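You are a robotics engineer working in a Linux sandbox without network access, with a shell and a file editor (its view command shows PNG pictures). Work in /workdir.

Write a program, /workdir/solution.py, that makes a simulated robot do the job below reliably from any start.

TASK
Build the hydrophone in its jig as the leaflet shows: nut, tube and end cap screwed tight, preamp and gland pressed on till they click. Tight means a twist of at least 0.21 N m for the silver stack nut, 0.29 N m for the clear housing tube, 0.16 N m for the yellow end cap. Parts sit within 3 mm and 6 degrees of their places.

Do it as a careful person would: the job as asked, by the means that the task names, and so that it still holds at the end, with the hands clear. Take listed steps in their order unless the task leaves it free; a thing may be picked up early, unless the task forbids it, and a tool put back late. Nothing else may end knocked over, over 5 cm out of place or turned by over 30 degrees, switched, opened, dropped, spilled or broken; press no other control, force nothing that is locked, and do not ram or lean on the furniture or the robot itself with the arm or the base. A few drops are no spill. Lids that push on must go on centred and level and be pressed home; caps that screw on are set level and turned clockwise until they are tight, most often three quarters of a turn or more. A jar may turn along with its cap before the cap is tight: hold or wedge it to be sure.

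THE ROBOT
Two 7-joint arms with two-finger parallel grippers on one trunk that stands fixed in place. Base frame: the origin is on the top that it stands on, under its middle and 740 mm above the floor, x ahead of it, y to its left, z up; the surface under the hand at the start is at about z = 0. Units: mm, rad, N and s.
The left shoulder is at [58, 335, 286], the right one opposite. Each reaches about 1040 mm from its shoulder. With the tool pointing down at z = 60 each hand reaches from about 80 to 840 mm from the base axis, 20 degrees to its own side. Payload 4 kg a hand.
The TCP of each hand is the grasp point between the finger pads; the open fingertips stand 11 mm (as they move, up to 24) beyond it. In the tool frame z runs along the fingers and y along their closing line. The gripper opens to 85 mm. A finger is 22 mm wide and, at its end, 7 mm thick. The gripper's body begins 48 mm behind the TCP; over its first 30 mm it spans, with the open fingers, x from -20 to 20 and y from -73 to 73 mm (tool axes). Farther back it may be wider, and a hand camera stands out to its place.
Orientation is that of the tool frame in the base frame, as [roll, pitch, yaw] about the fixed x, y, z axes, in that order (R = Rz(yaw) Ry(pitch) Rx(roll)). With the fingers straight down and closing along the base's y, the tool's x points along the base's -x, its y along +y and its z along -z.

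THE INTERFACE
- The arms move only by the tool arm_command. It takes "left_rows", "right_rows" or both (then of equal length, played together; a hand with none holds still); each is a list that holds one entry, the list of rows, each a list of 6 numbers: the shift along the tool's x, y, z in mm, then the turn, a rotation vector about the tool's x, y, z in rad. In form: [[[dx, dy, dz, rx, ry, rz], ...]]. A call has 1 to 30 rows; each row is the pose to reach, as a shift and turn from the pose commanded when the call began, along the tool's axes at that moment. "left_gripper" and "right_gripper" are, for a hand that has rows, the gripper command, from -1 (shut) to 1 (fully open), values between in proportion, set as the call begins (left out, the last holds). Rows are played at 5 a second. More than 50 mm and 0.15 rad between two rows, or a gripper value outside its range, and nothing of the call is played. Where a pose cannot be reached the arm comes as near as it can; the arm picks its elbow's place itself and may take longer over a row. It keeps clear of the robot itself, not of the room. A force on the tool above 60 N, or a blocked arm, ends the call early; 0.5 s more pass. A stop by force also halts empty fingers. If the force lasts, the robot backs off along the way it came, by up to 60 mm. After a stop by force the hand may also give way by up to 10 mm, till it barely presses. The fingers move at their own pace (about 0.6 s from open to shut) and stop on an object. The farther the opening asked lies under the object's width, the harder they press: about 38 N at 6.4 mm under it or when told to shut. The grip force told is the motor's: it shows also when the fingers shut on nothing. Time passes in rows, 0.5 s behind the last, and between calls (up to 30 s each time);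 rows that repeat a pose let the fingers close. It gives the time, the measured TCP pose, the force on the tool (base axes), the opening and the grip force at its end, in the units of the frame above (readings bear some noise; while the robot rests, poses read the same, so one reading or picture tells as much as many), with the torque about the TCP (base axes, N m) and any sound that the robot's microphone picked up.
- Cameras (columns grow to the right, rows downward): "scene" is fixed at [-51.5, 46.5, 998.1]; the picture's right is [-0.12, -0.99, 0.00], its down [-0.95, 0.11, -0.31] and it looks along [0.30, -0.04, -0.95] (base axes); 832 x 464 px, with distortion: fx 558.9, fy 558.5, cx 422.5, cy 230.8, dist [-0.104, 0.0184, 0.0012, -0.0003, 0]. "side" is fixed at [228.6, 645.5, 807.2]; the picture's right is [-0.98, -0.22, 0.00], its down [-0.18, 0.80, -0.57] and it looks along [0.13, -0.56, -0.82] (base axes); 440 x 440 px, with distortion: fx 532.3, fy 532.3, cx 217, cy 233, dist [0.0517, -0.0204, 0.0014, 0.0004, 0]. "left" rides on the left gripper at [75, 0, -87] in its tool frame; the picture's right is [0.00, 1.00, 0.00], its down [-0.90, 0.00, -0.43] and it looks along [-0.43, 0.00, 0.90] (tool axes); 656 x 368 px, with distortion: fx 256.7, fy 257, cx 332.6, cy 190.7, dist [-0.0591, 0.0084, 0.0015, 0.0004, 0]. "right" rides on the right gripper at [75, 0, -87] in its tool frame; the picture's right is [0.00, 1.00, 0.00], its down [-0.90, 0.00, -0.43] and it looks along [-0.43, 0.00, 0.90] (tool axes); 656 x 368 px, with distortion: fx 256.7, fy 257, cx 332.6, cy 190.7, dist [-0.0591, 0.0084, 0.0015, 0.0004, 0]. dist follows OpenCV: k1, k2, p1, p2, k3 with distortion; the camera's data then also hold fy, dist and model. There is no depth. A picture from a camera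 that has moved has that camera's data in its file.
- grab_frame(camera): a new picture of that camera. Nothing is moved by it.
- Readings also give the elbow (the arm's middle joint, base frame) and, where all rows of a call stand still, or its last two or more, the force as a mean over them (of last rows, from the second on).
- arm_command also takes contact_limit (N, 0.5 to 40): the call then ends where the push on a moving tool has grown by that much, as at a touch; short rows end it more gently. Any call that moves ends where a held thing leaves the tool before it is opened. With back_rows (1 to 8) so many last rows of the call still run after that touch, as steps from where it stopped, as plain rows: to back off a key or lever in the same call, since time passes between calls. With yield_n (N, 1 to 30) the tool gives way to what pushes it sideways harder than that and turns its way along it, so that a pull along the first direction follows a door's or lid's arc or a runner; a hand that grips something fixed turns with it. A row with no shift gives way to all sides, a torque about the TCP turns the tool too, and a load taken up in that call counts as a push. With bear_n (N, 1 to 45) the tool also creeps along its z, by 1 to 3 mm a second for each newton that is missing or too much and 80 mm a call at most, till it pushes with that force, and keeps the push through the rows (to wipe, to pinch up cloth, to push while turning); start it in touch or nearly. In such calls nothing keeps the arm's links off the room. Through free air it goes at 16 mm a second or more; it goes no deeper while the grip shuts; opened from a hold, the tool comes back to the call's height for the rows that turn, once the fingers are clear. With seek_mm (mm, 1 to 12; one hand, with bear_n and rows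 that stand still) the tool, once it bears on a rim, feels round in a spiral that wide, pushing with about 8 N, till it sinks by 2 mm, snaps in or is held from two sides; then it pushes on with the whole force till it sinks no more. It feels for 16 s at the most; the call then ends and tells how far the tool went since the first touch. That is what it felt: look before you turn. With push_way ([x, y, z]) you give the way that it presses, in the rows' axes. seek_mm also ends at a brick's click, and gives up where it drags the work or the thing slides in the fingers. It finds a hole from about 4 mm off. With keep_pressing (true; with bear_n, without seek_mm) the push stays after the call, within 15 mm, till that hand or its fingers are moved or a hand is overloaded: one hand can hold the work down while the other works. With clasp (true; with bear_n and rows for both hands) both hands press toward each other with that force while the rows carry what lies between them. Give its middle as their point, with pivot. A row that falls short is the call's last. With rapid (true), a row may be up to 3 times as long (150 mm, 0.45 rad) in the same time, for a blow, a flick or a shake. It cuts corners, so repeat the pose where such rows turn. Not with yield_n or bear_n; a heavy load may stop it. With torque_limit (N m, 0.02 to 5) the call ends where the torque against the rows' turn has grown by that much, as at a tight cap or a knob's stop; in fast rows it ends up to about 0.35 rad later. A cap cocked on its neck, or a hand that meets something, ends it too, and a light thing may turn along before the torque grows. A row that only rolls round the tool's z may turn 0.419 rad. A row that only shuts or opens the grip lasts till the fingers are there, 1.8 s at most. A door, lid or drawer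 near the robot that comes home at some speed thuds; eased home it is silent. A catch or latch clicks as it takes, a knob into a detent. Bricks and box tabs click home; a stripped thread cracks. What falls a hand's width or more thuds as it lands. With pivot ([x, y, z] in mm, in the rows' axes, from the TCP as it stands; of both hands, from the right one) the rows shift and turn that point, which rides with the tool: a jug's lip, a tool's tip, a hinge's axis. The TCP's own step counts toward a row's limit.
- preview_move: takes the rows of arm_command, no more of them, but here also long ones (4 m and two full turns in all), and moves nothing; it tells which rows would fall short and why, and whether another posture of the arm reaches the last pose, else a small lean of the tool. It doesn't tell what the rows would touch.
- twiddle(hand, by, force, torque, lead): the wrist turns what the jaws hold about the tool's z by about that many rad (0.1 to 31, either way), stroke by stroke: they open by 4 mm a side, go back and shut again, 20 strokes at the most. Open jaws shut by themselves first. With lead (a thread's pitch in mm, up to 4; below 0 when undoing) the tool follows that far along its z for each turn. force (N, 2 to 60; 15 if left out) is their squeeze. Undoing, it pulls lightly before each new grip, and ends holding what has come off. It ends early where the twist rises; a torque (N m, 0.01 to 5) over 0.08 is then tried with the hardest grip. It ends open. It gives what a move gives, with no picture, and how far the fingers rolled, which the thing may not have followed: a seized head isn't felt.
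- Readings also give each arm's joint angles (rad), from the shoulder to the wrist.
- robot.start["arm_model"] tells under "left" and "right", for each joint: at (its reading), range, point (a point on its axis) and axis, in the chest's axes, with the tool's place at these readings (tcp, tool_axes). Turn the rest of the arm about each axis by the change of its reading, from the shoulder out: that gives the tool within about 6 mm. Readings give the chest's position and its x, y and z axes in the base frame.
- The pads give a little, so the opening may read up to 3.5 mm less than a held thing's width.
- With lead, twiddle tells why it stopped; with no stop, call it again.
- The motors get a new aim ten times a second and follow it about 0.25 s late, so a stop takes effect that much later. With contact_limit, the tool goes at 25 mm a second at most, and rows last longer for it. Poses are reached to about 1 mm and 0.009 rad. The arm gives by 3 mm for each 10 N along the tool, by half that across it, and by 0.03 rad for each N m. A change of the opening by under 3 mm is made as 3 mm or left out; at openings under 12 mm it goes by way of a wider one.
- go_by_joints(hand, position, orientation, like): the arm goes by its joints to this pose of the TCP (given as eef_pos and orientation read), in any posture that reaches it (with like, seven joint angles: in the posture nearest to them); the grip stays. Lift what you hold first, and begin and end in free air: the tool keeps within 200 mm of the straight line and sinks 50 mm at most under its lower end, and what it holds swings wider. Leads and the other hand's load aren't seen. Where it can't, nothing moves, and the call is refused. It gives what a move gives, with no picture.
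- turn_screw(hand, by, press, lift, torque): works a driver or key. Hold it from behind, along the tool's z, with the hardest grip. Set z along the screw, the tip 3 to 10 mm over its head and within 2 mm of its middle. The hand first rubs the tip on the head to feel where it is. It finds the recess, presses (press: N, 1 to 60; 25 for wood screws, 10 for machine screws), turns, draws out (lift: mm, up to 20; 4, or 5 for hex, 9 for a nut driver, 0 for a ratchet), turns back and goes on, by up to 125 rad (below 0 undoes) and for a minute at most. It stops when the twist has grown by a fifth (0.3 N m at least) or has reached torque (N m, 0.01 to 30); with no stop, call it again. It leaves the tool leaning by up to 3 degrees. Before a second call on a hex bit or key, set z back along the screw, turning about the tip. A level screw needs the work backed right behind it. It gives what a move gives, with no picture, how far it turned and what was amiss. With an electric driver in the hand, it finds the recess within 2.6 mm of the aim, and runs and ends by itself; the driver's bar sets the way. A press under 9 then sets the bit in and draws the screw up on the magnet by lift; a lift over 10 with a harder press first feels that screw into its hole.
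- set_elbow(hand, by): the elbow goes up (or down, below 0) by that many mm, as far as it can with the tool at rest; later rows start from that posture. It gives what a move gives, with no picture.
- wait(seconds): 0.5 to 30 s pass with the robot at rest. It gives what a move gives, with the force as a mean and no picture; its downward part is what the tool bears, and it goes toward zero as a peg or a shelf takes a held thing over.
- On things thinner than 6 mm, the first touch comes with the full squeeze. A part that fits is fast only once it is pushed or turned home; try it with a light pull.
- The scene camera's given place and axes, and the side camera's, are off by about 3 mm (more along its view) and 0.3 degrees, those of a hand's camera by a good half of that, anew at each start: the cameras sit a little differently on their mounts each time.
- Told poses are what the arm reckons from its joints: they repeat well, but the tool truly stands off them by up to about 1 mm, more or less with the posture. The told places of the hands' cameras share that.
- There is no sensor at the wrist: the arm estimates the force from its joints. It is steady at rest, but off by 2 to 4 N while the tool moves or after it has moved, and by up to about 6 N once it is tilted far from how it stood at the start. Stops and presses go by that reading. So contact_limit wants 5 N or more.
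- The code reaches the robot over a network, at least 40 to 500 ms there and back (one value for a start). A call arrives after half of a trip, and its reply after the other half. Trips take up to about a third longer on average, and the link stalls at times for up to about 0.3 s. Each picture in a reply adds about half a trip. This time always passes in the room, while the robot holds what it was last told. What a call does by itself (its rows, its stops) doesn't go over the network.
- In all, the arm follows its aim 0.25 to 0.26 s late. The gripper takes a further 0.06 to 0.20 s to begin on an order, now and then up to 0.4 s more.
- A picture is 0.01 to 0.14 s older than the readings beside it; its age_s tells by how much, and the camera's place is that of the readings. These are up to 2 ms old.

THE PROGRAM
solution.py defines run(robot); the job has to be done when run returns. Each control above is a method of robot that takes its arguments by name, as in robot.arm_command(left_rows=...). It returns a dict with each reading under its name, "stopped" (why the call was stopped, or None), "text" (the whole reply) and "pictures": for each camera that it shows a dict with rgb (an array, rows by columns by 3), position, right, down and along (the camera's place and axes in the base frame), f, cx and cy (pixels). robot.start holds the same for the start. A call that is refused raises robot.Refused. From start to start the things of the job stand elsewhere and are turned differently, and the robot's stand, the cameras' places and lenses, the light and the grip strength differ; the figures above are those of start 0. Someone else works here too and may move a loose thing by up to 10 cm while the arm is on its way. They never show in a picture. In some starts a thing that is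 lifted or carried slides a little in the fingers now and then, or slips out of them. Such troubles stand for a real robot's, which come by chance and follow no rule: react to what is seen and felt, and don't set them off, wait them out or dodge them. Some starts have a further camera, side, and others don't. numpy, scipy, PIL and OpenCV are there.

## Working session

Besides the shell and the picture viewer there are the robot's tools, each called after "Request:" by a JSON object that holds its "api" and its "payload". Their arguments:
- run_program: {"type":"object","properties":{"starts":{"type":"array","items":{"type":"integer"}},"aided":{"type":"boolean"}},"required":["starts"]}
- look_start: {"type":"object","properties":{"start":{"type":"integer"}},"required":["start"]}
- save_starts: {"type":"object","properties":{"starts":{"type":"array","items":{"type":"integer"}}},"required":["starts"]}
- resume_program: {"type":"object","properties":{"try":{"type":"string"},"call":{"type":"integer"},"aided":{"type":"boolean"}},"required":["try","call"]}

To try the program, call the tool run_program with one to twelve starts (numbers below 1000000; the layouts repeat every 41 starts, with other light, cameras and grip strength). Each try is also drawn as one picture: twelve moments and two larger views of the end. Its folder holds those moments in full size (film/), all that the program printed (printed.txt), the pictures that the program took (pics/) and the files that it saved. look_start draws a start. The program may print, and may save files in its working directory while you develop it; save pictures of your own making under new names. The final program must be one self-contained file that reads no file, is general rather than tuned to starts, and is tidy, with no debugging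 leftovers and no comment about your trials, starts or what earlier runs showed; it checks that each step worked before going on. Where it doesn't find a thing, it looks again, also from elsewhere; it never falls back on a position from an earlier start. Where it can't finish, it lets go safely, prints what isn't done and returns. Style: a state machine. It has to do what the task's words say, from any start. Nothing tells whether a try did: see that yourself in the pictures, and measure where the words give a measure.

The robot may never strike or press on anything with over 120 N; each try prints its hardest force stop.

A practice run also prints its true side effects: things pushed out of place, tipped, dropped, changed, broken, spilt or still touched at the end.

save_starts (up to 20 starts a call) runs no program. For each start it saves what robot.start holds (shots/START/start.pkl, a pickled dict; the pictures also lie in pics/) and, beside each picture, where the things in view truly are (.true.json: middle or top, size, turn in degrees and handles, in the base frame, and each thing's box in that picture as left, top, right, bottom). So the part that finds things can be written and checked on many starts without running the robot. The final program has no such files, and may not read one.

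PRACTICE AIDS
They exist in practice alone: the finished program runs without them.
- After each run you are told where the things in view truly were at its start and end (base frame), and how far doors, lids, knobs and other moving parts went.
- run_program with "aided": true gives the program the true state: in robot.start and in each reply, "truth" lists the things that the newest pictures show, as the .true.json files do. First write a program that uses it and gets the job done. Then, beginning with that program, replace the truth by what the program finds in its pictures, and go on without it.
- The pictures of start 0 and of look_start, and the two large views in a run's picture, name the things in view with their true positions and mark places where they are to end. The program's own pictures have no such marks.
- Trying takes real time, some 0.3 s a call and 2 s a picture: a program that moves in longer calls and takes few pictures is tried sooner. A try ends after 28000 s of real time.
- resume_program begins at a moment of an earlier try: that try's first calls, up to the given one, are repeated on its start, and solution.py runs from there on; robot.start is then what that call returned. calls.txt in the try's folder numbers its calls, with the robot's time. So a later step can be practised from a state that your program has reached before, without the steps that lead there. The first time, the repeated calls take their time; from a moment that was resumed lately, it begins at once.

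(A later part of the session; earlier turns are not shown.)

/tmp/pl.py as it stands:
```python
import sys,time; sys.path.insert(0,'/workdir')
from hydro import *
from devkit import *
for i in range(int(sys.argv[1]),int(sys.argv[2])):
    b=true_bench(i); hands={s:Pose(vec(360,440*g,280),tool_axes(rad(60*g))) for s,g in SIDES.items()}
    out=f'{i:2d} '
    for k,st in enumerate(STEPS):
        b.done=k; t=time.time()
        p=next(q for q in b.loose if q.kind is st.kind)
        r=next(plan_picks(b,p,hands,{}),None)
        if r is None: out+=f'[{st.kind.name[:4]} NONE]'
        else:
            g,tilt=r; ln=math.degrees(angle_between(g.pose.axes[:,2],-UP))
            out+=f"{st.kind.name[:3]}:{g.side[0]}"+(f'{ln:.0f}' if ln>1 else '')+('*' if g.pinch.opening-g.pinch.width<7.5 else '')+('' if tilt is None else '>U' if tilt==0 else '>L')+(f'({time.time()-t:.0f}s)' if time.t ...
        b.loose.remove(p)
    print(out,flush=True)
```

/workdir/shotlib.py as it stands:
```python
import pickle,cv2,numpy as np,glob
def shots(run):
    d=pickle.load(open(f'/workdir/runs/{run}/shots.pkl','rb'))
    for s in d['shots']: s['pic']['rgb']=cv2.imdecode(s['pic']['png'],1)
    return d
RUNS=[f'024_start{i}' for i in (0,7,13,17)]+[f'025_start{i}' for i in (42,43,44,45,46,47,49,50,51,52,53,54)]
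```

```bash
cd /workdir; cat src/j_job.py
```

```text
# ---------------------------------------------------------------- the job

TWIST_MARGIN = 1.65       # screwed parts are tightened to this many times their least twist
SEATED = 2.0              # a part within this distance of its height is home
MOST_TROUBLES = 14        # in one step of the build


class State(Enum):
    SURVEY = auto()       # find the board, check the cameras, find the parts
    CHOOSE = auto()       # choose the next part
    SEARCH = auto()       # look all over the bench for a part that is missing
    LOOK = auto()         # look at the part from close by
    PICK = auto()         # take it
    STAGE = auto()        # set it down again, to take it in a better way
    FIT = auto()          # put it on the work
    SCREW = auto()        # turn it till it is tight
    PRESS = auto()        # press it home with the fingertips
    CHECK = auto()        # see that it sits in its place
    RECOVER = auto()      # get clear after a trouble
    LEAVE = auto()        # let go and take the hands away
    END = auto()


class Job:
    """The state machine: each state is a method that returns the next state."""

    def __init__(self, robot):
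        self.bench = Bench(vec(*robot.start["pictures"]["scene"]["position"]))
        self.hands = Hands(robot, self.bench)
        self.eyes = Eyes(robot, self.hands.arms, self.bench)
        self.rods = {}                      # the work's axis as each hand sees it
        self.arm = self.hands.arms["left"]
        self.held = None                    # the part in that arm's hand, in the tool frame
        self.grip_width = None              # the fingers' opening on it
        self.tube_first = True              # a lying tube may roll away, so it is stood up before the build
        self.begin_step()

    def begin_step(self):
        self.part = None                    # the part of this step, where it was last known to be
        self.lay = None                     # how to set it down, if it can't go on directly
        self.height = None                  # how high it sits on the work
        self.fast = False                   # it has been screwed tight or pressed home
        self.leads, self.mistaken = [], []  # what looked like it: not yet looked at, and not borne out
        self.viewpoints, self.tried, self.troubles = [], [], 0

    @property
    def kind(self):
        return TUBE if self.tube_first else self.bench.step.kind

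    def run(self):
        state = State.SURVEY
        while state is not State.END:
            try:
                state = getattr(self, state.name.lower())()
            except Trouble as trouble:
                print(f"{state.name}: {trouble}")
                self.troubles += 1
                state = State.RECOVER if self.troubles < MOST_TROUBLES else State.LEAVE
        left = [step.kind.name for step in STEPS[self.bench.done:]]
        print(f"Not done: {', '.join(left)}." if left else "The hydrophone is built.")

    # ---- finding the part

    def survey(self):
        bench, eyes = self.bench, self.eyes
        for arm in self.hands.arms.values():
            self.hands.unwind(arm)
        camera = eyes.find_bench()
        overview = eyes.grab(camera)
        for self.arm in self.hands.arms.values():
            side = self.arm.side
            views = [eyes.grab(side) for pose in survey_poses(bench, side) if self.hands.travel(self.arm, pose)]
            eyes.mounts[side], rod = calibrate(views, bench.jig, 20)
            if not self.rods:
                bench.jig = rod
                if camera in eyes.fixed:
                    eyes.mounts[camera], _ = calibrate([overview], rod, 0.3)
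                bench.leaflet = find_leaflet(overview, rod) or bench.leaflet
                bench.loose = bench.on_holders()
                take_stock(bench, [eyes.of_bench(overview)], rod, math.inf)
            take_stock(bench, [eyes.of_bench(view) for view in views[1:-1]], rod, math.inf)
            self.rods[side] = rod
        return State.CHOOSE

    def choose(self):
        if self.bench.done == len(STEPS):
            return State.LEAVE
        parts = [part for part in self.bench.loose if part.kind is self.kind]
        if not parts:
            return State.SEARCH
        parts.sort(key=lambda part: np.linalg.norm(part.at - self.bench.jig))
        self.part = parts[self.troubles // 3 % len(parts)]
        return State.LOOK

    def view(self, target, liked_axes, slant):
        """A picture of the target from a side that has not been tried, by the working hand if it gets there."""
        for self.arm in (self.arm, self.hands.other(self.arm)):
            for pose in islice(view_poses(self.bench, self.arm.side, target, liked_axes, slant, self.viewpoints[-3:]), 12):
                if self.hands.travel(self.arm, pose, opening=FULL_OPENING):
                    self.viewpoints.append(pose.to_world(CAMERA_IN_TOOL))
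                    return self.eyes.grab(self.arm.side)
        raise Trouble("no hand finds a place to look from")

    def sweep_bench(self, start):
        """Pictures of the whole bench: by the fixed cameras, then by the hands from that place outward."""
        for arm in self.hands.arms.values():
            self.hands.park(arm)
        yield from map(self.eyes.grab, self.eyes.fixed)
        places = self.bench.jig + flat_grid((-200, -440), (201, 441), 200, 0).reshape(-1, 3)
        for place in [at_height(start, 0)] + sorted(places, key=lambda place: np.linalg.norm(place - start)):
            self.arm = self.hands.nearest(place)
            with suppress(Trouble):
                yield self.view(place + UP * 80, self.arm.aim.axes, rad(15))

    def search(self):
        bench = self.bench
        last_seen = self.part.at if self.part else bench.jig
        for view in () if self.leads else self.sweep_bench(last_seen):
            for score, part in spot(bench, self.eyes.of_bench(view), self.kind, bench.jig, math.inf):
                if is_credible(bench, score, part) and not any(overlap(part, known) for known in bench.loose + self.mistaken):
                    self.leads.append((score + 0.12 * (np.linalg.norm((part.at - last_seen)[:2]) < 120), part))
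            self.leads.sort(key=lambda lead: lead[0])
            if self.leads and self.leads[-1][0] > SURE:
                break
        if not self.leads:
            self.mistaken = []
            raise Trouble(f"the {self.kind.name} is nowhere to be seen")
        _, self.part = self.leads.pop()
        self.leads = [lead for lead in self.leads if not overlap(lead[1], self.part)][-3:]
        bench.loose.append(self.part)
        return State.LOOK

    def look(self):
        kind, place = self.kind, self.part.at
        grasp, _ = next(self.picks(), (None, None))
        self.arm = self.hands.arms[grasp.side] if grasp else self.hands.nearest(place)
        liked_axes = grasp.pose.axes if grasp else self.arm.aim.axes
        views = [self.eyes.of_bench(self.view(place, liked_axes, rad(22))) for _ in range(2)]
        parts = [part for part in take_stock(self.bench, views, place, 135, kind) if part.kind is kind]
        if not parts:
            self.bench.loose = [part for part in self.bench.loose if part is not self.part]
            self.mistaken.append(self.part)
            raise Trouble(f"the {kind.name} is not where it was seen")
        self.part, self.leads = min(parts, key=lambda part: np.linalg.norm(part.at - place)), []
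        if np.linalg.norm(self.part.at - place) > 40:
            return State.LOOK
        if self.tube_first and self.part.tilt < rad(10):
            self.tube_first = False
            self.begin_step()
            return State.CHOOSE
        return State.PICK

    # ---- taking it

    def picks(self):
        """Ways to take the part; those like one that has been tried come last."""
        def is_tried(grasp):
            return any(np.linalg.norm(pose.at - grasp.pose.at) < 12
                       and np.linalg.norm(rotvec_of(pose.axes.T @ grasp.pose.axes)) < rad(25) for pose in self.tried)

        again = []
        for grasp, lay in plan_picks(self.bench, self.part, self.hands.tools()):
            if is_tried(grasp):
                again.append((grasp, lay))
            else:
                yield grasp, lay
        yield from again

    def pick(self):
        kind = self.kind
        for grasp, self.lay in islice(self.picks(), 12):
            self.arm = arm = self.hands.arms[grasp.side]
            self.tried.append(grasp.pose)
            if self.hands.travel(arm, grasp.hover) and arm.can_follow(spaced([arm.aim, grasp.pose], 20)):
                break
        else:
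            raise Trouble(f"no hand gets at the {kind.name}")
        found = find_again(self.eyes.of_bench(self.eyes.grab(arm.side)), grasp.pinch.part)
        if found is None:
            raise Trouble(f"the {kind.name} has moved")
        shift = (found.at - grasp.pinch.part.at) * vec(1, 1, 0)
        goal = grasp.pose.moved(shift)
        arm.run([grasp.hover.moved(shift)], opening=grasp.pinch.opening)
        if arm.feel(goal, 5):
            if np.linalg.norm(arm.pose.at - goal.at) > 3:
                raise Trouble(f"the hand met something on its way to the {kind.name}")
            arm.run([arm.aim.moved(UP * 0.7)])
        miss = arm.pose.to_local(goal.at) * vec(1, 0, 1)
        arm.grip(0)
        if not is_gripped(arm.width, grasp.pinch.width):
            arm.grip(grasp.pinch.opening)
            raise Trouble(f"the fingers did not get the {kind.name}")
        self.held, self.grip_width = replace(grasp.held, at=grasp.held.at + miss), arm.width
        self.bench.loose.remove(self.part)
        self.hands.rise(arm, self.held, 16)
        if self.tube_first:
            self.lay = self.lay or Lay.UPRIGHT
        return State.STAGE if self.lay else State.FIT

    def reach(self, poses, opening=None):
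        """Takes the hand to the first of the poses that there is a way to; None if there is no such pose."""
        return next((pose for pose in poses if self.hands.travel(self.arm, pose, self.held, opening)), None)

    def see_held(self):
        """Looks how the part sits in the hand; returns the picture, with the part marked as hiding things."""
        if not is_gripped(self.arm.width, self.grip_width):
            raise Trouble(f"the {self.kind.name} is not in the hand as it was taken")
        view = self.eyes.grab(self.arm.side)
        self.held = find_held(view, self.arm.pose, self.held)
        return view.without([self.held.carried_to(self.arm.pose).points()])

    def let_go(self):
        self.part, self.held = self.held.carried_to(self.arm.pose), None
        self.arm.grip(self.grip_width + self.part.kind.opening - self.part.kind.width)

    def feel_for_floor(self):
        """Lowers the hand till it or its part touches something; returns how far over the floor that is."""
        def gap():
            points = self.arm.pose.to_world(np.vstack([finger_points(round(self.grip_width)), self.held.points()]))
            return (points[:, 2] - self.bench.floor(points)).min()

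        if not self.arm.feel(self.arm.aim.moved(-UP * (gap() - 10)), 5):
            self.arm.feel(self.arm.aim.moved(-UP * 15), 2)
        return gap()

    def stage(self):
        bench, arm = self.bench, self.arm
        request = bench, self.part, arm.side, self.held
        poses = chain(useful_set_downs(*request, self.lay, self.hands.tools()) if self.lay is not Lay.ANYHOW else (),
                      *(islice(set_down_poses(*request, lay), 5) for lay in (self.lay, Lay.ANYHOW)))
        pose = self.reach(raised(pose, loaded_hand(self.held), TRAVEL_HEIGHT) for pose in poses)
        if pose:
            planned = self.held.carried_to(pose)
            self.see_held()
            if angle_between(self.held.carried_to(pose).axis, planned.axis) < rad(20):
                arm.run([holding(self.held, pose.axes, planned.at, planned.axis)])
        if self.feel_for_floor() > 6 and pose:
            bench.felt.append(Cylinder.standing(self.held.carried_to(arm.pose).at, 30, 40))
            raise Trouble(f"the {self.kind.name} met something on its way down")
        self.let_go()
        self.part = bench.laid(self.part)
        bench.loose.append(self.part)
        self.hands.rise(arm)
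        self.troubles += 1
        return State.LOOK if self.troubles < MOST_TROUBLES else State.LEAVE

    # ---- putting it on

    def fit(self):
        bench, arm, step = self.bench, self.arm, self.bench.step
        if not self.reach(islice(fit_poses(bench, arm.side, self.held, arm.aim), 8)):
            raise Trouble(f"there is no way to the work with the {step.kind.name}")
        for _ in range(3):
            view = self.see_held()
            slant = math.degrees(angle_between(self.held.axis, -UP))
            if min(abs(slant - allowed) for allowed in step.kind.slants) > 10:
                raise Trouble(f"the {step.kind.name} has swung in the fingers")
            rod = find_rod(view, bench.done, self.rods[arm.side])
            entry = holding(self.held, arm.aim.axes, rod + UP * entry_height(bench, step.kind), UP)
            correction = np.linalg.norm(entry.at - arm.aim.at)
            arm.run([entry])
            if correction < 4:
                break
        self.lower()
        if step.push:
            self.fast = clicks(arm.press(step.push, 2))
        self.let_go()
        self.height, bench.put_on = self.part.at[2], True
        if step.twist:
            return State.SCREW
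        self.hands.rise(arm)
        return State.CHECK

    def lower(self):
        """Feels the held part down onto the work; where it catches on a rim, it feels round for the way on."""
        arm, step = self.arm, self.bench.step

        def height():
            return self.held.carried_to(arm.pose).at[2]

        lowest = step.rest - 4
        if step.kind.slants == (0,):
            lowest = max(lowest, height() - arm.pose.at[2] + ROD_TOP - PALM + 4)
        for _ in range(4):
            if not arm.feel(arm.aim.moved(UP * (lowest - height())), 2) or height() < step.rest + 3:
                return
            if step.kind.wall:
                break
            arm.press(7, 1, seek_mm=3)
            if height() < max(lowest, step.rest) + 3:
                return
        raise Trouble(f"the {step.kind.name} does not go on")

    def over_work(self, height):
        """The hand upright on the work's axis at that height, turned as it is but away from the wrist's stops."""
        roll = self.arm.read("joint angles")[6]
        yaw = yaw_of(self.arm.aim.axes) + SIDES[self.arm.side] * (roll - np.clip(roll, -2, 2))
        return Pose(self.rods[self.arm.side] + UP * height, tool_axes(yaw))

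    def screw(self):
        arm, step, kind = self.arm, self.bench.step, self.bench.step.kind
        if np.linalg.norm((arm.aim.at - self.bench.jig)[:2]) > 10 or arm.aim.axes[2, 2] > -0.95:
            poses = upright_poses(arm.side, self.bench.jig + UP * (self.bench.work_top() + 45), arm.aim)
            if not self.reach(poses[:6], kind.opening):
                raise Trouble("the hand finds no way to the work")
        to_go = (self.height - step.home + 4) / step.pitch * 2 * math.pi
        while not self.fast:
            if to_go < 0:
                raise Trouble(f"the {kind.name} does not get tight")
            arm.run([self.over_work(self.height + kind.hold[0] + tip_reach(kind.width))], 10, kind.opening)
            self.hands.raise_elbow(arm)
            reply = arm.call("twiddle", hand=arm.side, by=8, force=15, lead=step.pitch, torque=TWIST_MARGIN * step.twist)
            arm.aim = arm.pose
            rolled = reply["fingers rolled"]
            to_go -= max(rolled, 1)
            self.height = max(self.height - rolled * step.pitch / (2 * math.pi), step.home)
            self.fast = "torque asked for" in (reply["stopped"] or "") and rolled < 1.5
        arm.run([self.over_work(arm.aim.at[2])], 10, kind.opening)
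        self.hands.rise(arm)
        return State.CHECK

    def press(self):
        """Presses the part home with the fingertips: shut on a top, or on both sides of a ring."""
        bench, arm, step, kind = self.bench, self.arm, self.bench.step, self.bench.step.kind
        opening = 0 if step.push else max(2 * kind.radius - 10, 9)
        lean = rad(38) if step.home + kind.half < ROD_TOP - 60 else 0
        down = vec(math.sin(lean), 0, math.cos(lean))
        under_tips = Part(kind, vec(PAD_HALF * bool(lean), 0, tip_reach(opening)) + kind.half * down, -down)
        pose = self.reach(islice(fit_poses(bench, arm.side, under_tips, arm.aim), 8), opening)
        if not pose:
            raise Trouble("the hand finds no way to the work")
        rod = self.rods[arm.side]
        arm.run([holding(under_tips, pose.axes, rod + UP * entry_height(bench, kind), UP)])
        arm.feel(holding(under_tips, pose.axes, rod + UP * (step.home - 3), UP), 3)
        arm.press(1.35 * step.push or 8, 3)
        self.fast = True
        self.hands.rise(arm)
        return State.CHECK

    def check(self):
        bench, step = self.bench, self.bench.step
        views = (self.view(bench.jig + UP * step.home, self.arm.aim.axes, rad(42)) for _ in range(3))
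        part = next(filter(None, (find_on_work(view, bench.done, self.rods[self.arm.side]) for view in views)), None)
        if part is None:
            bench.put_on = self.fast = False
            raise Trouble(f"the {step.kind.name} is not on the work")
        self.height = part.at[2]
        home = abs(self.height - step.home) < SEATED and part.tilt < rad(5)
        if home and (self.fast or not (step.twist or step.push)):
            bench.done, bench.put_on = bench.done + 1, False
            self.begin_step()
            return State.CHOOSE
        self.fast = False
        self.troubles += 1
        if self.troubles >= MOST_TROUBLES:
            raise Trouble(f"the {step.kind.name} sits {self.height - step.home:.1f} mm high")
        return State.SCREW if step.twist else State.PRESS

    # ---- getting clear

    def recover(self):
        arm, bench = self.arm, self.bench
        arm.aim = arm.pose
        if len(self.rods) < len(SIDES):
            self.rods = {}
            return State.SURVEY
        dropped = False
        if self.held:
            arm.grip(0)
            dropped = not is_gripped(arm.width, self.grip_width)
        if dropped:
            self.part, self.held = self.held.carried_to(arm.pose), None
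            bench.put_on = not self.tube_first and np.linalg.norm((self.part.at - bench.jig)[:2]) < 30
        self.hands.rise(arm, self.held)
        if self.held:
            self.lay = Lay.UPRIGHT if self.kind.stands else Lay.LYING
            return State.STAGE
        if self.tube_first and self.troubles > MOST_TROUBLES / 2:
            self.tube_first = False
            self.begin_step()
            return State.CHOOSE
        return State.CHECK if bench.put_on else State.SEARCH if dropped else State.CHOOSE

    def leave(self):
        self.arm.aim = self.arm.pose
        if self.held:
            with suppress(Trouble):
                self.lay = Lay.ANYHOW
                self.hands.rise(self.arm, self.held)
                self.stage()
        if self.held:
            with suppress(Trouble):
                self.feel_for_floor()
            self.let_go()
        for arm in (self.arm, self.hands.other(self.arm)) if self.bench.leaflet else ():
            with suppress(Trouble):
                self.hands.rise(arm)
                self.hands.park(arm)
        return State.END


def run(robot):
    Job(robot).run()
```

```bash
cd /workdir; cat harness.py; cat t/drop.py; cat lg.sh lgn.sh; nproc; free -m
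```

```text
"""dev only: runs hydro.Job with logging"""
import os
os.environ['OMP_NUM_THREADS']=os.environ['OPENBLAS_NUM_THREADS']='1'
import sys,time,pickle,copyreg,traceback,resource
import hydro as H
from hydro import *
from devkit import kind_of,true_part,KINDS
cv2.setNumThreads(1)
np.set_printoptions(suppress=True,linewidth=200)
KN={k.name:k for k in KINDS.values()}
def _kind(n): return KN[n]
copyreg.pickle(Kind,lambda k:(_kind,(k.name,)))
_init=View.__init__
def init(s,picture,camera,white):
    _init(s,picture,camera,white); s.src=(picture,white)
View.__init__=init
def _view(pic,camera,white,clear):
    pic=dict(pic); pic['rgb']=cv2.imdecode(pic.pop('png'),1); v=View(pic,camera,white)
    v.clear=cv2.imdecode(clear,0).astype(np.float32); return v
def red(v):
    pic=dict(v.src[0]); pic['png']=cv2.imencode('.png',pic.pop('rgb'))[1]
    return _view,(pic,v.camera,v.src[1],cv2.imencode('.png',v.clear.astype(np.uint8))[1])
copyreg.pickle(View,red)
def records(run,name=None):
    f=open(f'/workdir/runs/{run}/calls.pkl','rb')
    while True:
        try: head=pickle.load(f); body=pickle.load(f)
        except EOFError: return
        if name is None or head['name']==name: yield head,(lambda body=body:pickle.loads(body))
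class Proxy:
    def __init__(s,robot):
        s.robot=robot; s.start=robot.start; s.Refused=robot.Refused; s.n=0; s.t=robot.start.get('t',0); s.truth=[]; s.where={}; s.log=open('log.txt','w',buffering=1)
    def say(s,*a): print(f'[{s.n} {s.t:.0f}]',*a,file=s.log)
    def __getattr__(s,name):
        def call(**k):
            try: r=getattr(s.robot,name)(**k)
            except s.Refused as e: s.n+=1; s.say('   REFUSED',name,e); raise
            s.n+=1; s.t=r.get('t',s.t)
            if name=='grab_frame': s.truth=r.get('truth') or []
            for t in r.get('truth') or []:
                if kind_of(t) in (TUBE,GLAND):
                    c=vec(*t['centre']); old=s.where.get(t['name'])
                    hands=[vec(*r.get(a+'_eef_pos',[0,0,0])) for a in SIDES]
                    if old is None or np.linalg.norm(c-old)>1.5:
                        s.where[t['name']]=c
                        if old is not None and min(np.linalg.norm(c-h) for h in hands)>60: s.say('   MOVED',t['name'],old,c,t['tilt'],t['yaw'],'hands',*[h.round() for h in hands])
            side=k.get('hand') or ('left' if 'left_rows' in k else 'right')
            extra=[l for l in r['text'].split('\n') if l and not l.startswith(('left_','right_','chest','t:','stops so','picture','truth'))]
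            if name in('twiddle','set_elbow') or r.get('stopped') or 'bear_n' in k or 'heard' in r['text']:
                s.say('     ',name,{a:b for a,b in k.items() if a in('bear_n','seek_mm','by')},'p',r.get(side+'_eef_pos'),'F',r.get(side+'_contact_force'),'Mz',r[side+'_moment'][2],'w',r[side+'_width'],'q7',r[side+'_joint angles'][6],'|',' '.join(extra)[:260])
            if name=='preview_move' and 'fall short' in r['text']: s.say('      preview:',r['text'][:150].replace('\n',' '))
            return r
        return call
def launch(robot,resume=None,stop=None,hook=None):
    P=Proxy(robot); t0=time.time(); out=open('calls.pkl','wb'); states=open('states.pkl','wb')
    def true_of(p):
        c=[t for t in P.truth if kind_of(t) is p.kind]
        if not c: return ''
        t=min(c,key=lambda t:np.linalg.norm(t['centre']-p.at)); return f"true {t['centre']} tilt {t['tilt']} err {(p.at-t['centre']).round(1)}"
    def desc(p): return 'None' if p is None else f'{p.kind.name} {p.at.round(1)} ax {p.axis.round(2)} {true_of(p)}'
    def wrap(name,show):
        f=getattr(H,name)
        def g(*a):
            body=pickle.dumps(a) if name!='take_stock' or len(a[1])<3 else pickle.dumps(None)
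            r=f(*a); pickle.dump(dict(name=name,n=P.n,truth=P.truth,done=job.bench.done),out); pickle.dump(body,out); out.flush(); P.say('   ',name,show(a,r)); return r
        setattr(H,name,g)
    def sc(v,p): return '' if p is None else f' sc {match(v,shape_of(p.kind),p.pose)[0]:.2f}'
    wrap('take_stock',lambda a,r:'; '.join((desc(p) if len(a)>4 and p.kind is a[4] and np.linalg.norm(p.at-a[2])<50 else p.kind.name[:5])+f' {s:.2f}' for p,s in r.items()))
    wrap('find_again',lambda a,r:'None' if r is None else f'shift {(r.at-a[1].at).round(1)} {true_of(r)}'+sc(a[0],r))
    wrap('find_held',lambda a,r:'None' if r is None else f'change {(r.at-a[2].at).round(1)} {math.degrees(angle_between(r.axis,a[2].axis)):.1f}deg {true_of(r.carried_to(a[1]))}'+sc(a[0],r.carried_to(a[1])))
    wrap('find_rod',lambda a,r:f'{r.round(1)} change {(r-a[2]).round(1)}')
    wrap('find_on_work',lambda a,r:desc(r)+sc(a[0],r))
    if 'pictures' not in P.start or 'scene' not in P.start['pictures']:
        P.start=dict(robot.start); P.start.update(robot.wait(seconds=.5)); P.start['pictures']={'scene':{'position':[0,0,900]}}
    job=Job(P); first=State.SURVEY
    if resume:
        f=open(f'/workdir/runs/{resume[0]}/states.pkl','rb')
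        while True:
            st=pickle.load(f)
            if st['n']==resume[1]: break
        job.bench.__dict__.update(st['bench']); job.eyes.__dict__.update(st['eyes']); job.__dict__.update(st['job']); job.arm=job.hands.arms[st['side']]
        for s,(aim,op) in st['arms'].items(): job.hands.arms[s].aim,job.hands.arms[s].opening=aim,op
        first=State[st['state']]; P.n=resume[1]
    count=Counter()
    def state(name,f):
        def g():
            pickle.dump(dict(n=P.n,state=name,bench=job.bench.__dict__,eyes={k:getattr(job.eyes,k) for k in('mounts','whites','fixed')},side=job.arm.side,arms={s:(a.aim,a.opening) for s,a in job.hands.arms.items()},
                job={k:v for k,v in job.__dict__.items() if k not in('bench','hands','eyes','arm') and not callable(v)}),states); states.flush()
            P.say(name,job.bench.done,job.arm.side[0],f'cpu {time.process_time():.0f}'); count[name]+=1
            if stop and stop(job,name): return State.END
            if hook: hook(job,name,P)
            try: return f()
            except Trouble as e: P.say('TROUBLE',e); raise
        return g
    for s in State:
        if s is not State.END: setattr(job,s.name.lower(),state(s.name,getattr(job,s.name.lower())))
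    if resume: job.survey=lambda:first
    try: job.run()
    except Exception: print(traceback.format_exc()[-900:]); P.say(traceback.format_exc())
    print(f'sim {P.t:.0f} real {time.time()-t0:.0f} cpu {time.process_time():.0f} MB {resource.getrusage(0).ru_maxrss//1024}')
import os; os.environ['MODE']='none'
exec(open('t/pl.py').read())
A=int(os.environ.get('A',0)); tot=Counter(); T0=time.time()
for trial in [int(x) for x in os.environ['I'].split()] if 'I' in os.environ else range(A,int(os.environ.get('M',160)),2):
    if time.time()-T0>500: break
    rng=np.random.default_rng(trial); b=true_bench(trial%20); k=trial//2%15; K=STEPS[k].kind
    tube=next(q for q in b.loose if q.kind is TUBE); b.loose.remove(tube); b.loose.append(Part(TUBE,b.jig+vec(110,340,56),UP))
    for st in STEPS[:k+1]: p0=min((q for q in b.loose if q.kind is st.kind),key=lambda q:np.linalg.norm(q.at-b.jig)); b.loose.remove(p0)
    b.done=k
    while True:
        mode=rng.choice(['flat','edge','lean','flip'],p=[.3,.25,.3,.15]); az=heading(rng.uniform(0,6.3)); at=p0.at+rng.normal(0,35,3)
        if K.half>K.radius: ax=az if mode in('edge','lean') or not K.stands else UP*(1 if mode=='flat' or K.either_way else -1)
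        else: ax={'flat':UP,'flip':UP if K.either_way else -UP,'edge':az,'lean':unit(UP+az*rng.uniform(.25,1.2))}[mode]
        p=b.laid(Part(K,at,ax)); pts=np.vstack([p.body.points(4),Cylinder(p.body.foot,p.body.head,K.radius*(.85 if K.wall else .5)).points(4)]); c=clearance(pts+UP*.5,b.obstacles()); fl=(pts[:,2]-b.floor(pts)).min()
        if c>-.5 and fl>-.5 and (c<1.5 or mode!='lean' and rng.random()<.08): break
    b.loose.append(p); s,ok=bring(b,p); tot[ok]+=1
    if not ok or s.count('>')>1+(p.tilt>2) or 's)' in s or '>A' in s: print(trial,K.name,mode,(p.at-b.jig).round(),round(math.degrees(p.tilt)),s,flush=True)
print(dict(tot))
#!/bin/sh
# lg.sh run fromstep [n]
awk -v s="$2" 'f==0 && $3=="CHOOSE" && $4>=s {f=1} f' /workdir/runs/$1/log.txt | sed -e 's/ joints allow a turn about the tool.s z of: \[[^]]*\]//' -e 's/; the commanded pose.*//' -e 's/  */ /g' -e 's/the force on the tool changed by as much as was asked/touch/' | cut -c1-${4:-230} | head -${3:-60}
#!/bin/sh
# lgn.sh run from to [width]
awk -v a=$2 -v b=$3 '{n=substr($1,2)+0} n>=a && n<=b' /workdir/runs/$1/log.txt | sed -e 's/ joints allow a turn about the tool.s z of: \[[^]]*\]//' -e 's/; the commanded pose.*//' -e 's/  */ /g' -e 's/the force on the tool changed by as much as was asked/touch/' | cut -c1-${4:-190}
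2
               total        used        free      shared  buff/cache   available
Mem:            3984         345        3339          13         529        3639
Swap:              0           0           0
```

```bash
cd /workdir; cat t/pl.py; cat src/a_geometry.py | sed -n 1,80p; cat sub.py
```

```text
import sys,time,os
from hydro import *
from devkit import *
from shotlib import *
def routes(b,side,a,g,load): 
    o='left' if side=='right' else 'right'
    return any(find_routes(side,a,g,loaded_hand(load),b.travel_obstacles()+links(o,PARKED[o],posture(o,PARKED[o].at,PARKED[o].axes).elbow)))
def via(b,side,a,g,load):
    if routes(b,side,a,g,load): return ''
    for yaw in (90,180,270):
        h=Pose(vec(370,200*SIDES[side],280),tool_axes(rad(yaw)))
        if routes(b,side,a,h,load) and routes(b,side,h,g,load): return '~'
    return '!'
def risen(b,pose,load):
    pts=pose.to_world(loaded_hand(load)); lift=max(TRAVEL_HEIGHT-pts[:,2].min(),0)
    while clearance(pts+UP*lift,b.tall_things())<12: lift+=4
    return pose.moved(UP*lift)
def bring(b,p,stop_upright=False):
    out=''; t=time.process_time()
    for _ in range(4):
        for g,lay in islice(plan_picks(b,p,PARKED),12):
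            r=via(b,g.side,PARKED[g.side],g.hover,None)
            if r!='!': break
            out+='x'
        else: return out+'[NONE]',False
        ln=math.degrees(angle_between(g.pose.axes[:,2],-UP)); out+=g.side[0]+r+(f'{ln:.0f}' if ln>1 else '')+('*' if g.pinch.opening-g.pinch.width<7.5 else '')
        b.loose.remove(p); up=risen(b,g.pose,g.held)
        if lay is None:
            r=next((r for r in (via(b,g.side,up,q,g.held) for q in islice(fit_poses(b,g.side,g.held,up),8)) if r!='!'),'!'); out+=r; break
        req=b,p,g.side,g.held
        for q in chain(useful_set_downs(*req,lay,PARKED) if lay is not Lay.ANYHOW else (),*(islice(set_down_poses(*req,l),5) for l in (lay,Lay.ANYHOW))):
            r=via(b,g.side,up,raised(q,loaded_hand(g.held),TRAVEL_HEIGHT),g.held)
            if r!='!': break
            out+='x'
        else: return out+'[NO SET]',False
        p=g.held.carried_to(q)
        if .1<abs(p.axis[2])<.99: p=replace(p,axis=UP*np.sign(p.axis[2]) if p.kind.half<p.kind.radius else unit(p.axis*vec(1,1,0)))
        if p.kind.either_way and p.axis[2]<0: p=replace(p,axis=-p.axis)
        p=b.laid(p); b.loose.append(p); out+='>'+lay.name[0]+r+' '
        if stop_upright and p.tilt<.1: out+=str((p.at-b.jig)[:2].round()); break
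    else: return out+'[LOOP]',False
    dt=time.process_time()-t
    return out+(f'({dt:.0f}s)' if dt>6 else ''),'!' not in out
if os.environ.get('MODE','lay')=='lay':
  for i in range(int(os.environ.get('A',0)),20,int(os.environ.get('N',1))):
    b=true_bench(i); out=f'{i:2d} '+bring(b,next(q for q in b.loose if q.kind is TUBE),True)[0]+' | '
    for k,st in enumerate(STEPS):
        b.done=k; s,ok=bring(b,min((q for q in b.loose if q.kind is st.kind),key=lambda q:np.linalg.norm(q.at-b.jig)))
        if len(s)>1 and not(k==0 and len(s)==3): out+=f'{st.kind.name.split()[-1][:3]}:{s} '
    print(out,flush=True)
"""Builds the hydrophone in its jig with a two-armed robot. Units: mm, rad, N."""
import math
from collections import Counter
from contextlib import suppress
from copy import copy
from dataclasses import dataclass, field, replace
from enum import Enum, auto
from functools import cache, cached_property, lru_cache
from itertools import chain, islice, product

import cv2
import numpy as np
from scipy.optimize import least_squares
from scipy.spatial.transform import Rotation

# ---------------------------------------------------------------- geometry

UP = np.array([0.0, 0.0, 1.0])
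TOOL_DOWN = np.diag([-1.0, 1.0, -1.0])
rad = math.radians


def vec(*values):
    return np.array(values, float)


def unit(v):
    return v / np.sqrt((v * v).sum(-1, keepdims=True) + 1e-24)


def turn(rotvec):
    return cv2.Rodrigues(rotvec)[0]


def rotvec_of(matrix):
    return Rotation.from_matrix(matrix).as_rotvec()


def wrap(angle):
    return (angle + math.pi) % (2 * math.pi) - math.pi


def bearing(v):
    return math.atan2(v[1], v[0])


def heading(angle):
    return vec(math.cos(angle), math.sin(angle), 0)


def angle_between(a, b):
    return math.acos(min(max(unit(a) @ unit(b), -1), 1))


def across(direction):
    """A level direction at right angles to the given one."""
    return unit(vec(-direction[1], direction[0] + 1e-7, 0))


def shortest_turn(a, b):
    """The least rotation that takes direction a to direction b."""
    return turn(unit(np.cross(a, b) + 1e-7 * across(a)) * angle_between(a, b))


def at_height(point, z):
    return vec(point[0], point[1], z)


def hoop(radius, height, spacing):
    """Points round a circle, and the directions out from its middle."""
    angles = np.linspace(0, 2 * math.pi, max(10, round(2 * math.pi * radius / spacing)), endpoint=False)
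    outward = np.column_stack([np.cos(angles), np.sin(angles), 0 * angles])
    return radius * outward + UP * height, outward


def stroke(start, end, spacing):
    """Points along a line, and its direction at each."""
    count = math.ceil(np.linalg.norm(end - start) / spacing)
    return start + (np.arange(count)[:, None] + 0.5) / count * (end - start), np.tile(unit(end - start), (count, 1))

def sub(path,old,new,count=1):
    path='/workdir/src/'+path; s=open(path).read(); assert old in s,(path,old[:60]); open(path,'w').write(s.replace(old,new,count))
def between(path,start,end,new):
    path='/workdir/src/'+path; s=open(path).read(); i=s.index(start); j=s.index(end,i) if end else len(s); open(path,'w').write(s[:i]+new+s[j:])
```

```bash
cd /workdir; cat src/b_body.py src/c_arm.py
```

```text
# ---------------------------------------------------------------- the robot's body

SIDES = {"left": 1, "right": -1}
UPPER_ARM, FOREARM, WRIST_TO_TCP = 421.0, 314.5, 309.5
CAMERA_IN_TOOL = vec(75, 0, -87)
PAD_HALF, PALM, FULL_OPENING = 11.0, 46.0, 85.0
PARKED = {side: Pose(vec(350, 420 * sign, 290), tool_axes(rad(-90 * sign))) for side, sign in SIDES.items()}
PARKED_JOINTS = [-0.28, 0.25, 0.0, 1.75, 0.0, 1.15, -1.29]


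def shoulder(side):
    return vec(58, 335 * SIDES[side], 286)


def tip_reach(opening):
    """How far the fingertips stand beyond the TCP."""
    return float(np.interp(opening, [0, 20, 38, 57, 70.6, 85.3], [23.7, 23.8, 22.4, 19.2, 15.8, 10.7]))


def block_points(low, high, step):
    """Points on the faces of a box."""
    ticks = [np.linspace(a, b, max(2, math.ceil((b - a) / step) + 1)) for a, b in zip(low, high)]
    grid = np.stack(np.meshgrid(*ticks, indexing="ij"), -1).reshape(-1, 3)
    return grid[(np.isclose(grid, low) | np.isclose(grid, high)).any(1)]


@cache
def finger_points(opening):
    """Points on both fingers, in the tool frame."""
    y, tip = opening / 2, tip_reach(opening)
    one = np.vstack([block_points((-11, y, tip - 10), (11, y + 7, tip), 4),
                     block_points((-11, y, tip - 38), (11, y + 14, tip - 10), 7),
                     block_points((-17, y + 2, tip - 52), (17, y + 26, tip - 38), 9)])
    return np.vstack([one, one * vec(1, -1, 1)])


def jaw_points(opening):
    """For each finger, points round it and round its links."""
    finger = np.split(finger_points(round(opening)), 2)[0]
    link = block_points((-19, opening / 2, -75), (19, 52 + opening / 4, -50), 40)
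    return [points * vec(1, side, 1) for points in (finger, link) for side in (1, -1)]


def housing_points(opening):
    """Points on the gripper's body, the camera and the wrist, in the tool frame."""
    span = 62 + 11 * opening / FULL_OPENING
    return np.vstack([block_points((-20, -span, -88), (20, span, -PALM), 14),
                      block_points((-58, -40, -135), (40, 40, -88), 18),
                      block_points((52, -20, -125), (96, 20, -78), 14),
                      block_points((-46, -50, -200), (98, 50, -135), 26),
                      block_points((-44, -44, -340), (44, 44, -200), 44)])


@cache
def hand_points(opening):
    return np.vstack([finger_points(opening), housing_points(opening)])


@cache
def hand_envelope():
    """Points round all that the hand may take up, whatever its opening."""
    return np.vstack([block_points((-14, -54, -PALM), (14, 54, tip_reach(0)), 10), hand_points(FULL_OPENING)])


@dataclass
class Posture:
    """The arm's shape with its elbow straight up."""
    elbow: np.ndarray
    joints: np.ndarray     # the wrist's distance, bearing and height from the shoulder; its twist, bend and roll
    slack: np.ndarray      # how far the nearest joint is from its limit (below 0: out of reach)


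def fold(reach):
    """The upper arm, the forearm's direction and the elbow's hinge that put the wrist there from the shoulder."""
    span = np.linalg.norm(reach, axis=-1, keepdims=True)
    hinge = unit(np.cross(UP, reach))
    along = (span ** 2 + UPPER_ARM ** 2 - FOREARM ** 2) / (2 * span)
    upper_arm = (along * reach + np.sqrt(np.maximum(UPPER_ARM ** 2 - along ** 2, 0)) * np.cross(reach, hinge)) / span
    return upper_arm, unit(reach - upper_arm), hinge


def posture(side, at, axes):
    """The posture for a tool pose, or for a whole array of them."""
    def dot(a, b):
        return np.clip((a * b).sum(-1), -1, 1)

    fingers = axes[..., 2]
    reach = at - WRIST_TO_TCP * fingers - shoulder(side)
    upper_arm, forearm, hinge = fold(reach)
    wrist_hinge = unit(np.cross(forearm, fingers))
    x, y, height = np.moveaxis(reach, -1, 0)
    span, swing = np.linalg.norm(reach, axis=-1), np.arctan2(y, x)
    twist = np.arctan2(dot(np.cross(forearm, hinge), wrist_hinge), dot(hinge, wrist_hinge))
    bend = np.arccos(dot(forearm, fingers))
    roll = np.arctan2(-dot(wrist_hinge, axes[..., 0]), dot(wrist_hinge, axes[..., 1])) % (2 * math.pi)
    slack = np.min([(span - 256) / 60, (722 - span) / 100, 1.7 - np.abs(swing) + np.maximum(height / span - 0.7, 0) * 3,
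                    2.4 - np.abs(twist), 1.98 - bend, (bend - 0.1) * 2.5,
                    (math.pi - 0.3 - np.abs(roll - math.pi)) / 2], 0)
    return Posture(shoulder(side) + upper_arm, np.stack([np.hypot(x, y), swing, height, twist, bend, roll], -1), slack)


def tool_pose(side, joints):
    """The tool pose for the joints of a posture."""
    distance, swing, height, twist, bend, roll = joints
    reach = distance * heading(swing) + UP * height
    _, forearm, hinge = fold(reach)
    axes = np.column_stack([np.cross(hinge, forearm), hinge, forearm])
    axes = axes @ turn(UP * twist) @ turn(vec(0, bend, 0)) @ turn(-UP * roll)
    return Pose(shoulder(side) + reach + WRIST_TO_TCP * axes[:, 2], axes)


def postures(side, poses):
    return posture(side, np.array([p.at for p in poses]), np.array([p.axes for p in poses]))


def links(side, pose, elbow, margin=0.0):
    """An arm as obstacles for the other one."""
    joints = shoulder(side), elbow, pose.to_world(-WRIST_TO_TCP * UP), pose.at
    return [Cylinder(*ends, radius + margin) for *ends, radius in zip(joints, joints[1:], (55, 52, 80))]


@cache
def waiting_arm(working_side):
    """The other arm where it waits, with room to spare."""
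    side, pose = next(item for item in PARKED.items() if item[0] != working_side)
    return links(side, pose, posture(side, pose.at, pose.axes).elbow, 30)


def strain(slack):
    """A cost that grows toward the arm's limits."""
    return np.maximum(0.4 - slack, 0) ** 2 * 10


# ---------------------------------------------------------------- moving the arms

ASTRAY = 2.5    # a tool that ends farther than this from its aim did not get there
GIVE = vec(0.15, 0.15, 0.3)     # how far the arm gives along the tool's axes (mm/N)


class Trouble(Exception):
    """A step did not work; the job looks again and tries anew."""


def is_gripped(width, expected):
    """Whether fingers that have shut to this width hold a thing of the expected one."""
    return max(expected - 5, 2.5) < width < expected + 4


def clicks(text):
    return "snap" in text or "click" in text


def spaced(corners, step, swing=0.125):
    """Poses along a chain of corners, at most step mm apart, easing in and out."""
    costs = [max(np.linalg.norm(b.at - a.at) / step, np.linalg.norm(rotvec_of(a.axes.T @ b.axes)) / swing, 1e-6)
             for a, b in zip(corners, corners[1:])]
    marks = np.r_[0, np.cumsum(costs)]
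    count = math.ceil(marks[-1] + 1) if marks[-1] > 2 else math.ceil(marks[-1])
    paces = np.ones(count)
    if marks[-1] > 2:
        paces[[0, -1]] = 0.5
    poses = []
    for mark in np.cumsum(paces) / paces.sum() * marks[-1]:
        i = min(np.searchsorted(marks, mark) - 1, len(costs) - 1)
        poses.append(corners[i].towards(corners[i + 1], (mark - marks[i]) / costs[i]))
    return poses


def straight(side, start, goal):
    """Poses on the shortest way from start to goal."""
    return spaced([start, goal], 30)


def swept(side, start, goal):
    """Poses from start to goal with the joints turning evenly, which keeps them off their stops.
    The tool is kept from dipping on the way."""
    first, last = postures(side, [start, goal]).joints
    count = math.ceil(np.abs((last - first) / vec(30, 0.06, 30, 0.12, 0.1, 0.15)).max() + 1e-3)
    poses = [(share, tool_pose(side, first + share * (last - first))) for share in np.linspace(0, 1, count + 1)[1:]]
    return [pose.moved(UP * max(start.towards(goal, share).at[2] - pose.at[2], 0)) for share, pose in poses]


def within_reach(side, poses):
    """Whether the arm can run through the poses with its elbow up; the first may be strained."""
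    shapes = postures(side, poses)
    return (shapes.slack.min() >= min(shapes.slack[0], 0) - 0.03
            and np.abs(np.diff(shapes.joints[:, 3:], axis=0)).max() < 0.7)


def find_routes(side, start, goal, points, obstacles, margin=20.0):
    """Chains of poses to the goal that are in reach and keep the points off the obstacles."""
    ends = np.array([clearance(p.to_world(points), obstacles) for p in (start, goal)])
    if ends[1] < 0:
        return
    level = max(start.at[2], goal.at[2])
    for height in [None] + [level + rise for rise in (0, 50, 100, 160, 230) if level + rise < 420]:
        first, last = ((p if height is None else Pose(at_height(p.at, height), p.axes)) for p in (start, goal))
        for way in (straight, swept):
            poses = [start] + spaced([start, first], 25) + way(side, first, last) + spaced([last, goal], 25)
            away = np.array([[np.linalg.norm((p.at - end.at)[:2]) for end in (start, goal)] for p in poses])
            needs = np.minimum((ends + 0.1 * away - 2).min(1), margin)
            if within_reach(side, poses) and all(clearance(p.to_world(points), obstacles, margin) >= need
                                                 for p, need in zip(poses, needs)):
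                yield poses


class Arm:
    """One arm with its gripper. It keeps track of the pose that was last commanded."""

    def __init__(self, robot, side, readings):
        self.robot, self.side, self.readings = robot, side, readings
        self.aim = self.pose
        self.opening = FULL_OPENING

    def read(self, name):
        return self.readings[f"{self.side}_{name}"]

    @property
    def pose(self):
        return Pose(vec(*self.read("eef_pos")), Rotation.from_euler("xyz", self.read("orientation")).as_matrix())

    @property
    def width(self):
        return self.read("width")

    def links(self):
        return links(self.side, self.pose, vec(*self.read("elbow")))

    def call(self, name, **arguments):
        try:
            reply = getattr(self.robot, name)(**arguments)
        except self.robot.Refused as refusal:
            raise Trouble(f"{name} was refused: {refusal}") from refusal
        self.readings.update(reply)
        return reply

    def rows(self, poses):
        """The poses as shifts and turns from the present aim; the turns run on beyond half a turn."""
        rows = [np.zeros(6)]
        for pose in poses:
            swing = rotvec_of(self.aim.axes.T @ pose.axes)
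            swing = min(swing, swing - 2 * math.pi * unit(swing), key=lambda s: np.linalg.norm(s - rows[-1][3:]))
            rows.append(np.r_[self.aim.to_local(pose.at), swing])
        return np.array(rows[1:])

    def can_follow(self, poses):
        """Asks the robot whether it reaches all of these poses."""
        rows = self.rows(poses)[::-max(2, math.ceil(len(poses) / 30))][::-1]
        try:
            reply = self.robot.preview_move(**{f"{self.side}_rows": [rows.tolist()]})
        except self.robot.Refused:
            return False
        return "fall short" not in reply["text"]

    def play(self, poses, opening=None, **options):
        """Plays the poses; returns the last reply, which may tell of a stop."""
        while True:
            rows = self.rows(poses[:30])
            leaps = np.linalg.norm(np.diff(rows[:, 3:], axis=0), axis=1) > 0.148
            rows = rows[:leaps.argmax() + 1] if leaps.any() else rows
            if opening is not None:
                self.opening = float(np.clip(opening, 0, FULL_OPENING))
                options[f"{self.side}_gripper"] = 2 * self.opening / FULL_OPENING - 1
            reply = self.call("arm_command", **{f"{self.side}_rows": [rows.tolist()]}, **options)
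            self.aim = poses[len(rows) - 1]
            astray = np.linalg.norm(self.pose.at - self.aim.at) > ASTRAY
            if reply["stopped"] or astray or "bear_n" in options:
                self.aim = self.pose
                return reply
            self.aim = self.aim.towards(self.pose, 0.2)
            poses = poses[len(rows):]
            if not poses:
                return reply

    def run(self, corners, step=40.0, opening=None):
        """Goes through the corners in free air."""
        for _ in range(2):
            reply = self.play(spaced([self.aim] + corners, step), opening)
            miss = np.linalg.norm(self.pose.at - corners[-1].at)
            if reply["stopped"] or miss > 15:
                raise Trouble(reply["stopped"] or f"the {self.side} hand fell short of its aim")
            if miss <= ASTRAY:
                return
            corners = corners[-1:]

    def feel(self, goal, step=4.0, limit=6.0):
        """Goes gently toward the goal; tells whether it touched something on the way."""
        reply = self.play(spaced([self.aim, goal], step), contact_limit=limit)
        if "left the tool" in (reply["stopped"] or ""):
            raise Trouble(reply["stopped"])
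        return bool(reply["stopped"])

    def grip(self, opening):
        self.play([self.aim] * 2, opening)

    def press(self, force, seconds, **options):
        """Bears straight down with that force, then eases off; returns what the robot told of it."""
        way = self.aim.axes.T @ -UP
        reply = self.play([self.aim] * round(5 * seconds), bear_n=force, push_way=way.tolist(), **options)
        rest = self.pose
        self.aim = rest.moved(rest.axes @ (GIVE * way) * force * (not reply["stopped"]))
        self.play([rest] * 2)
        return reply["text"]
```

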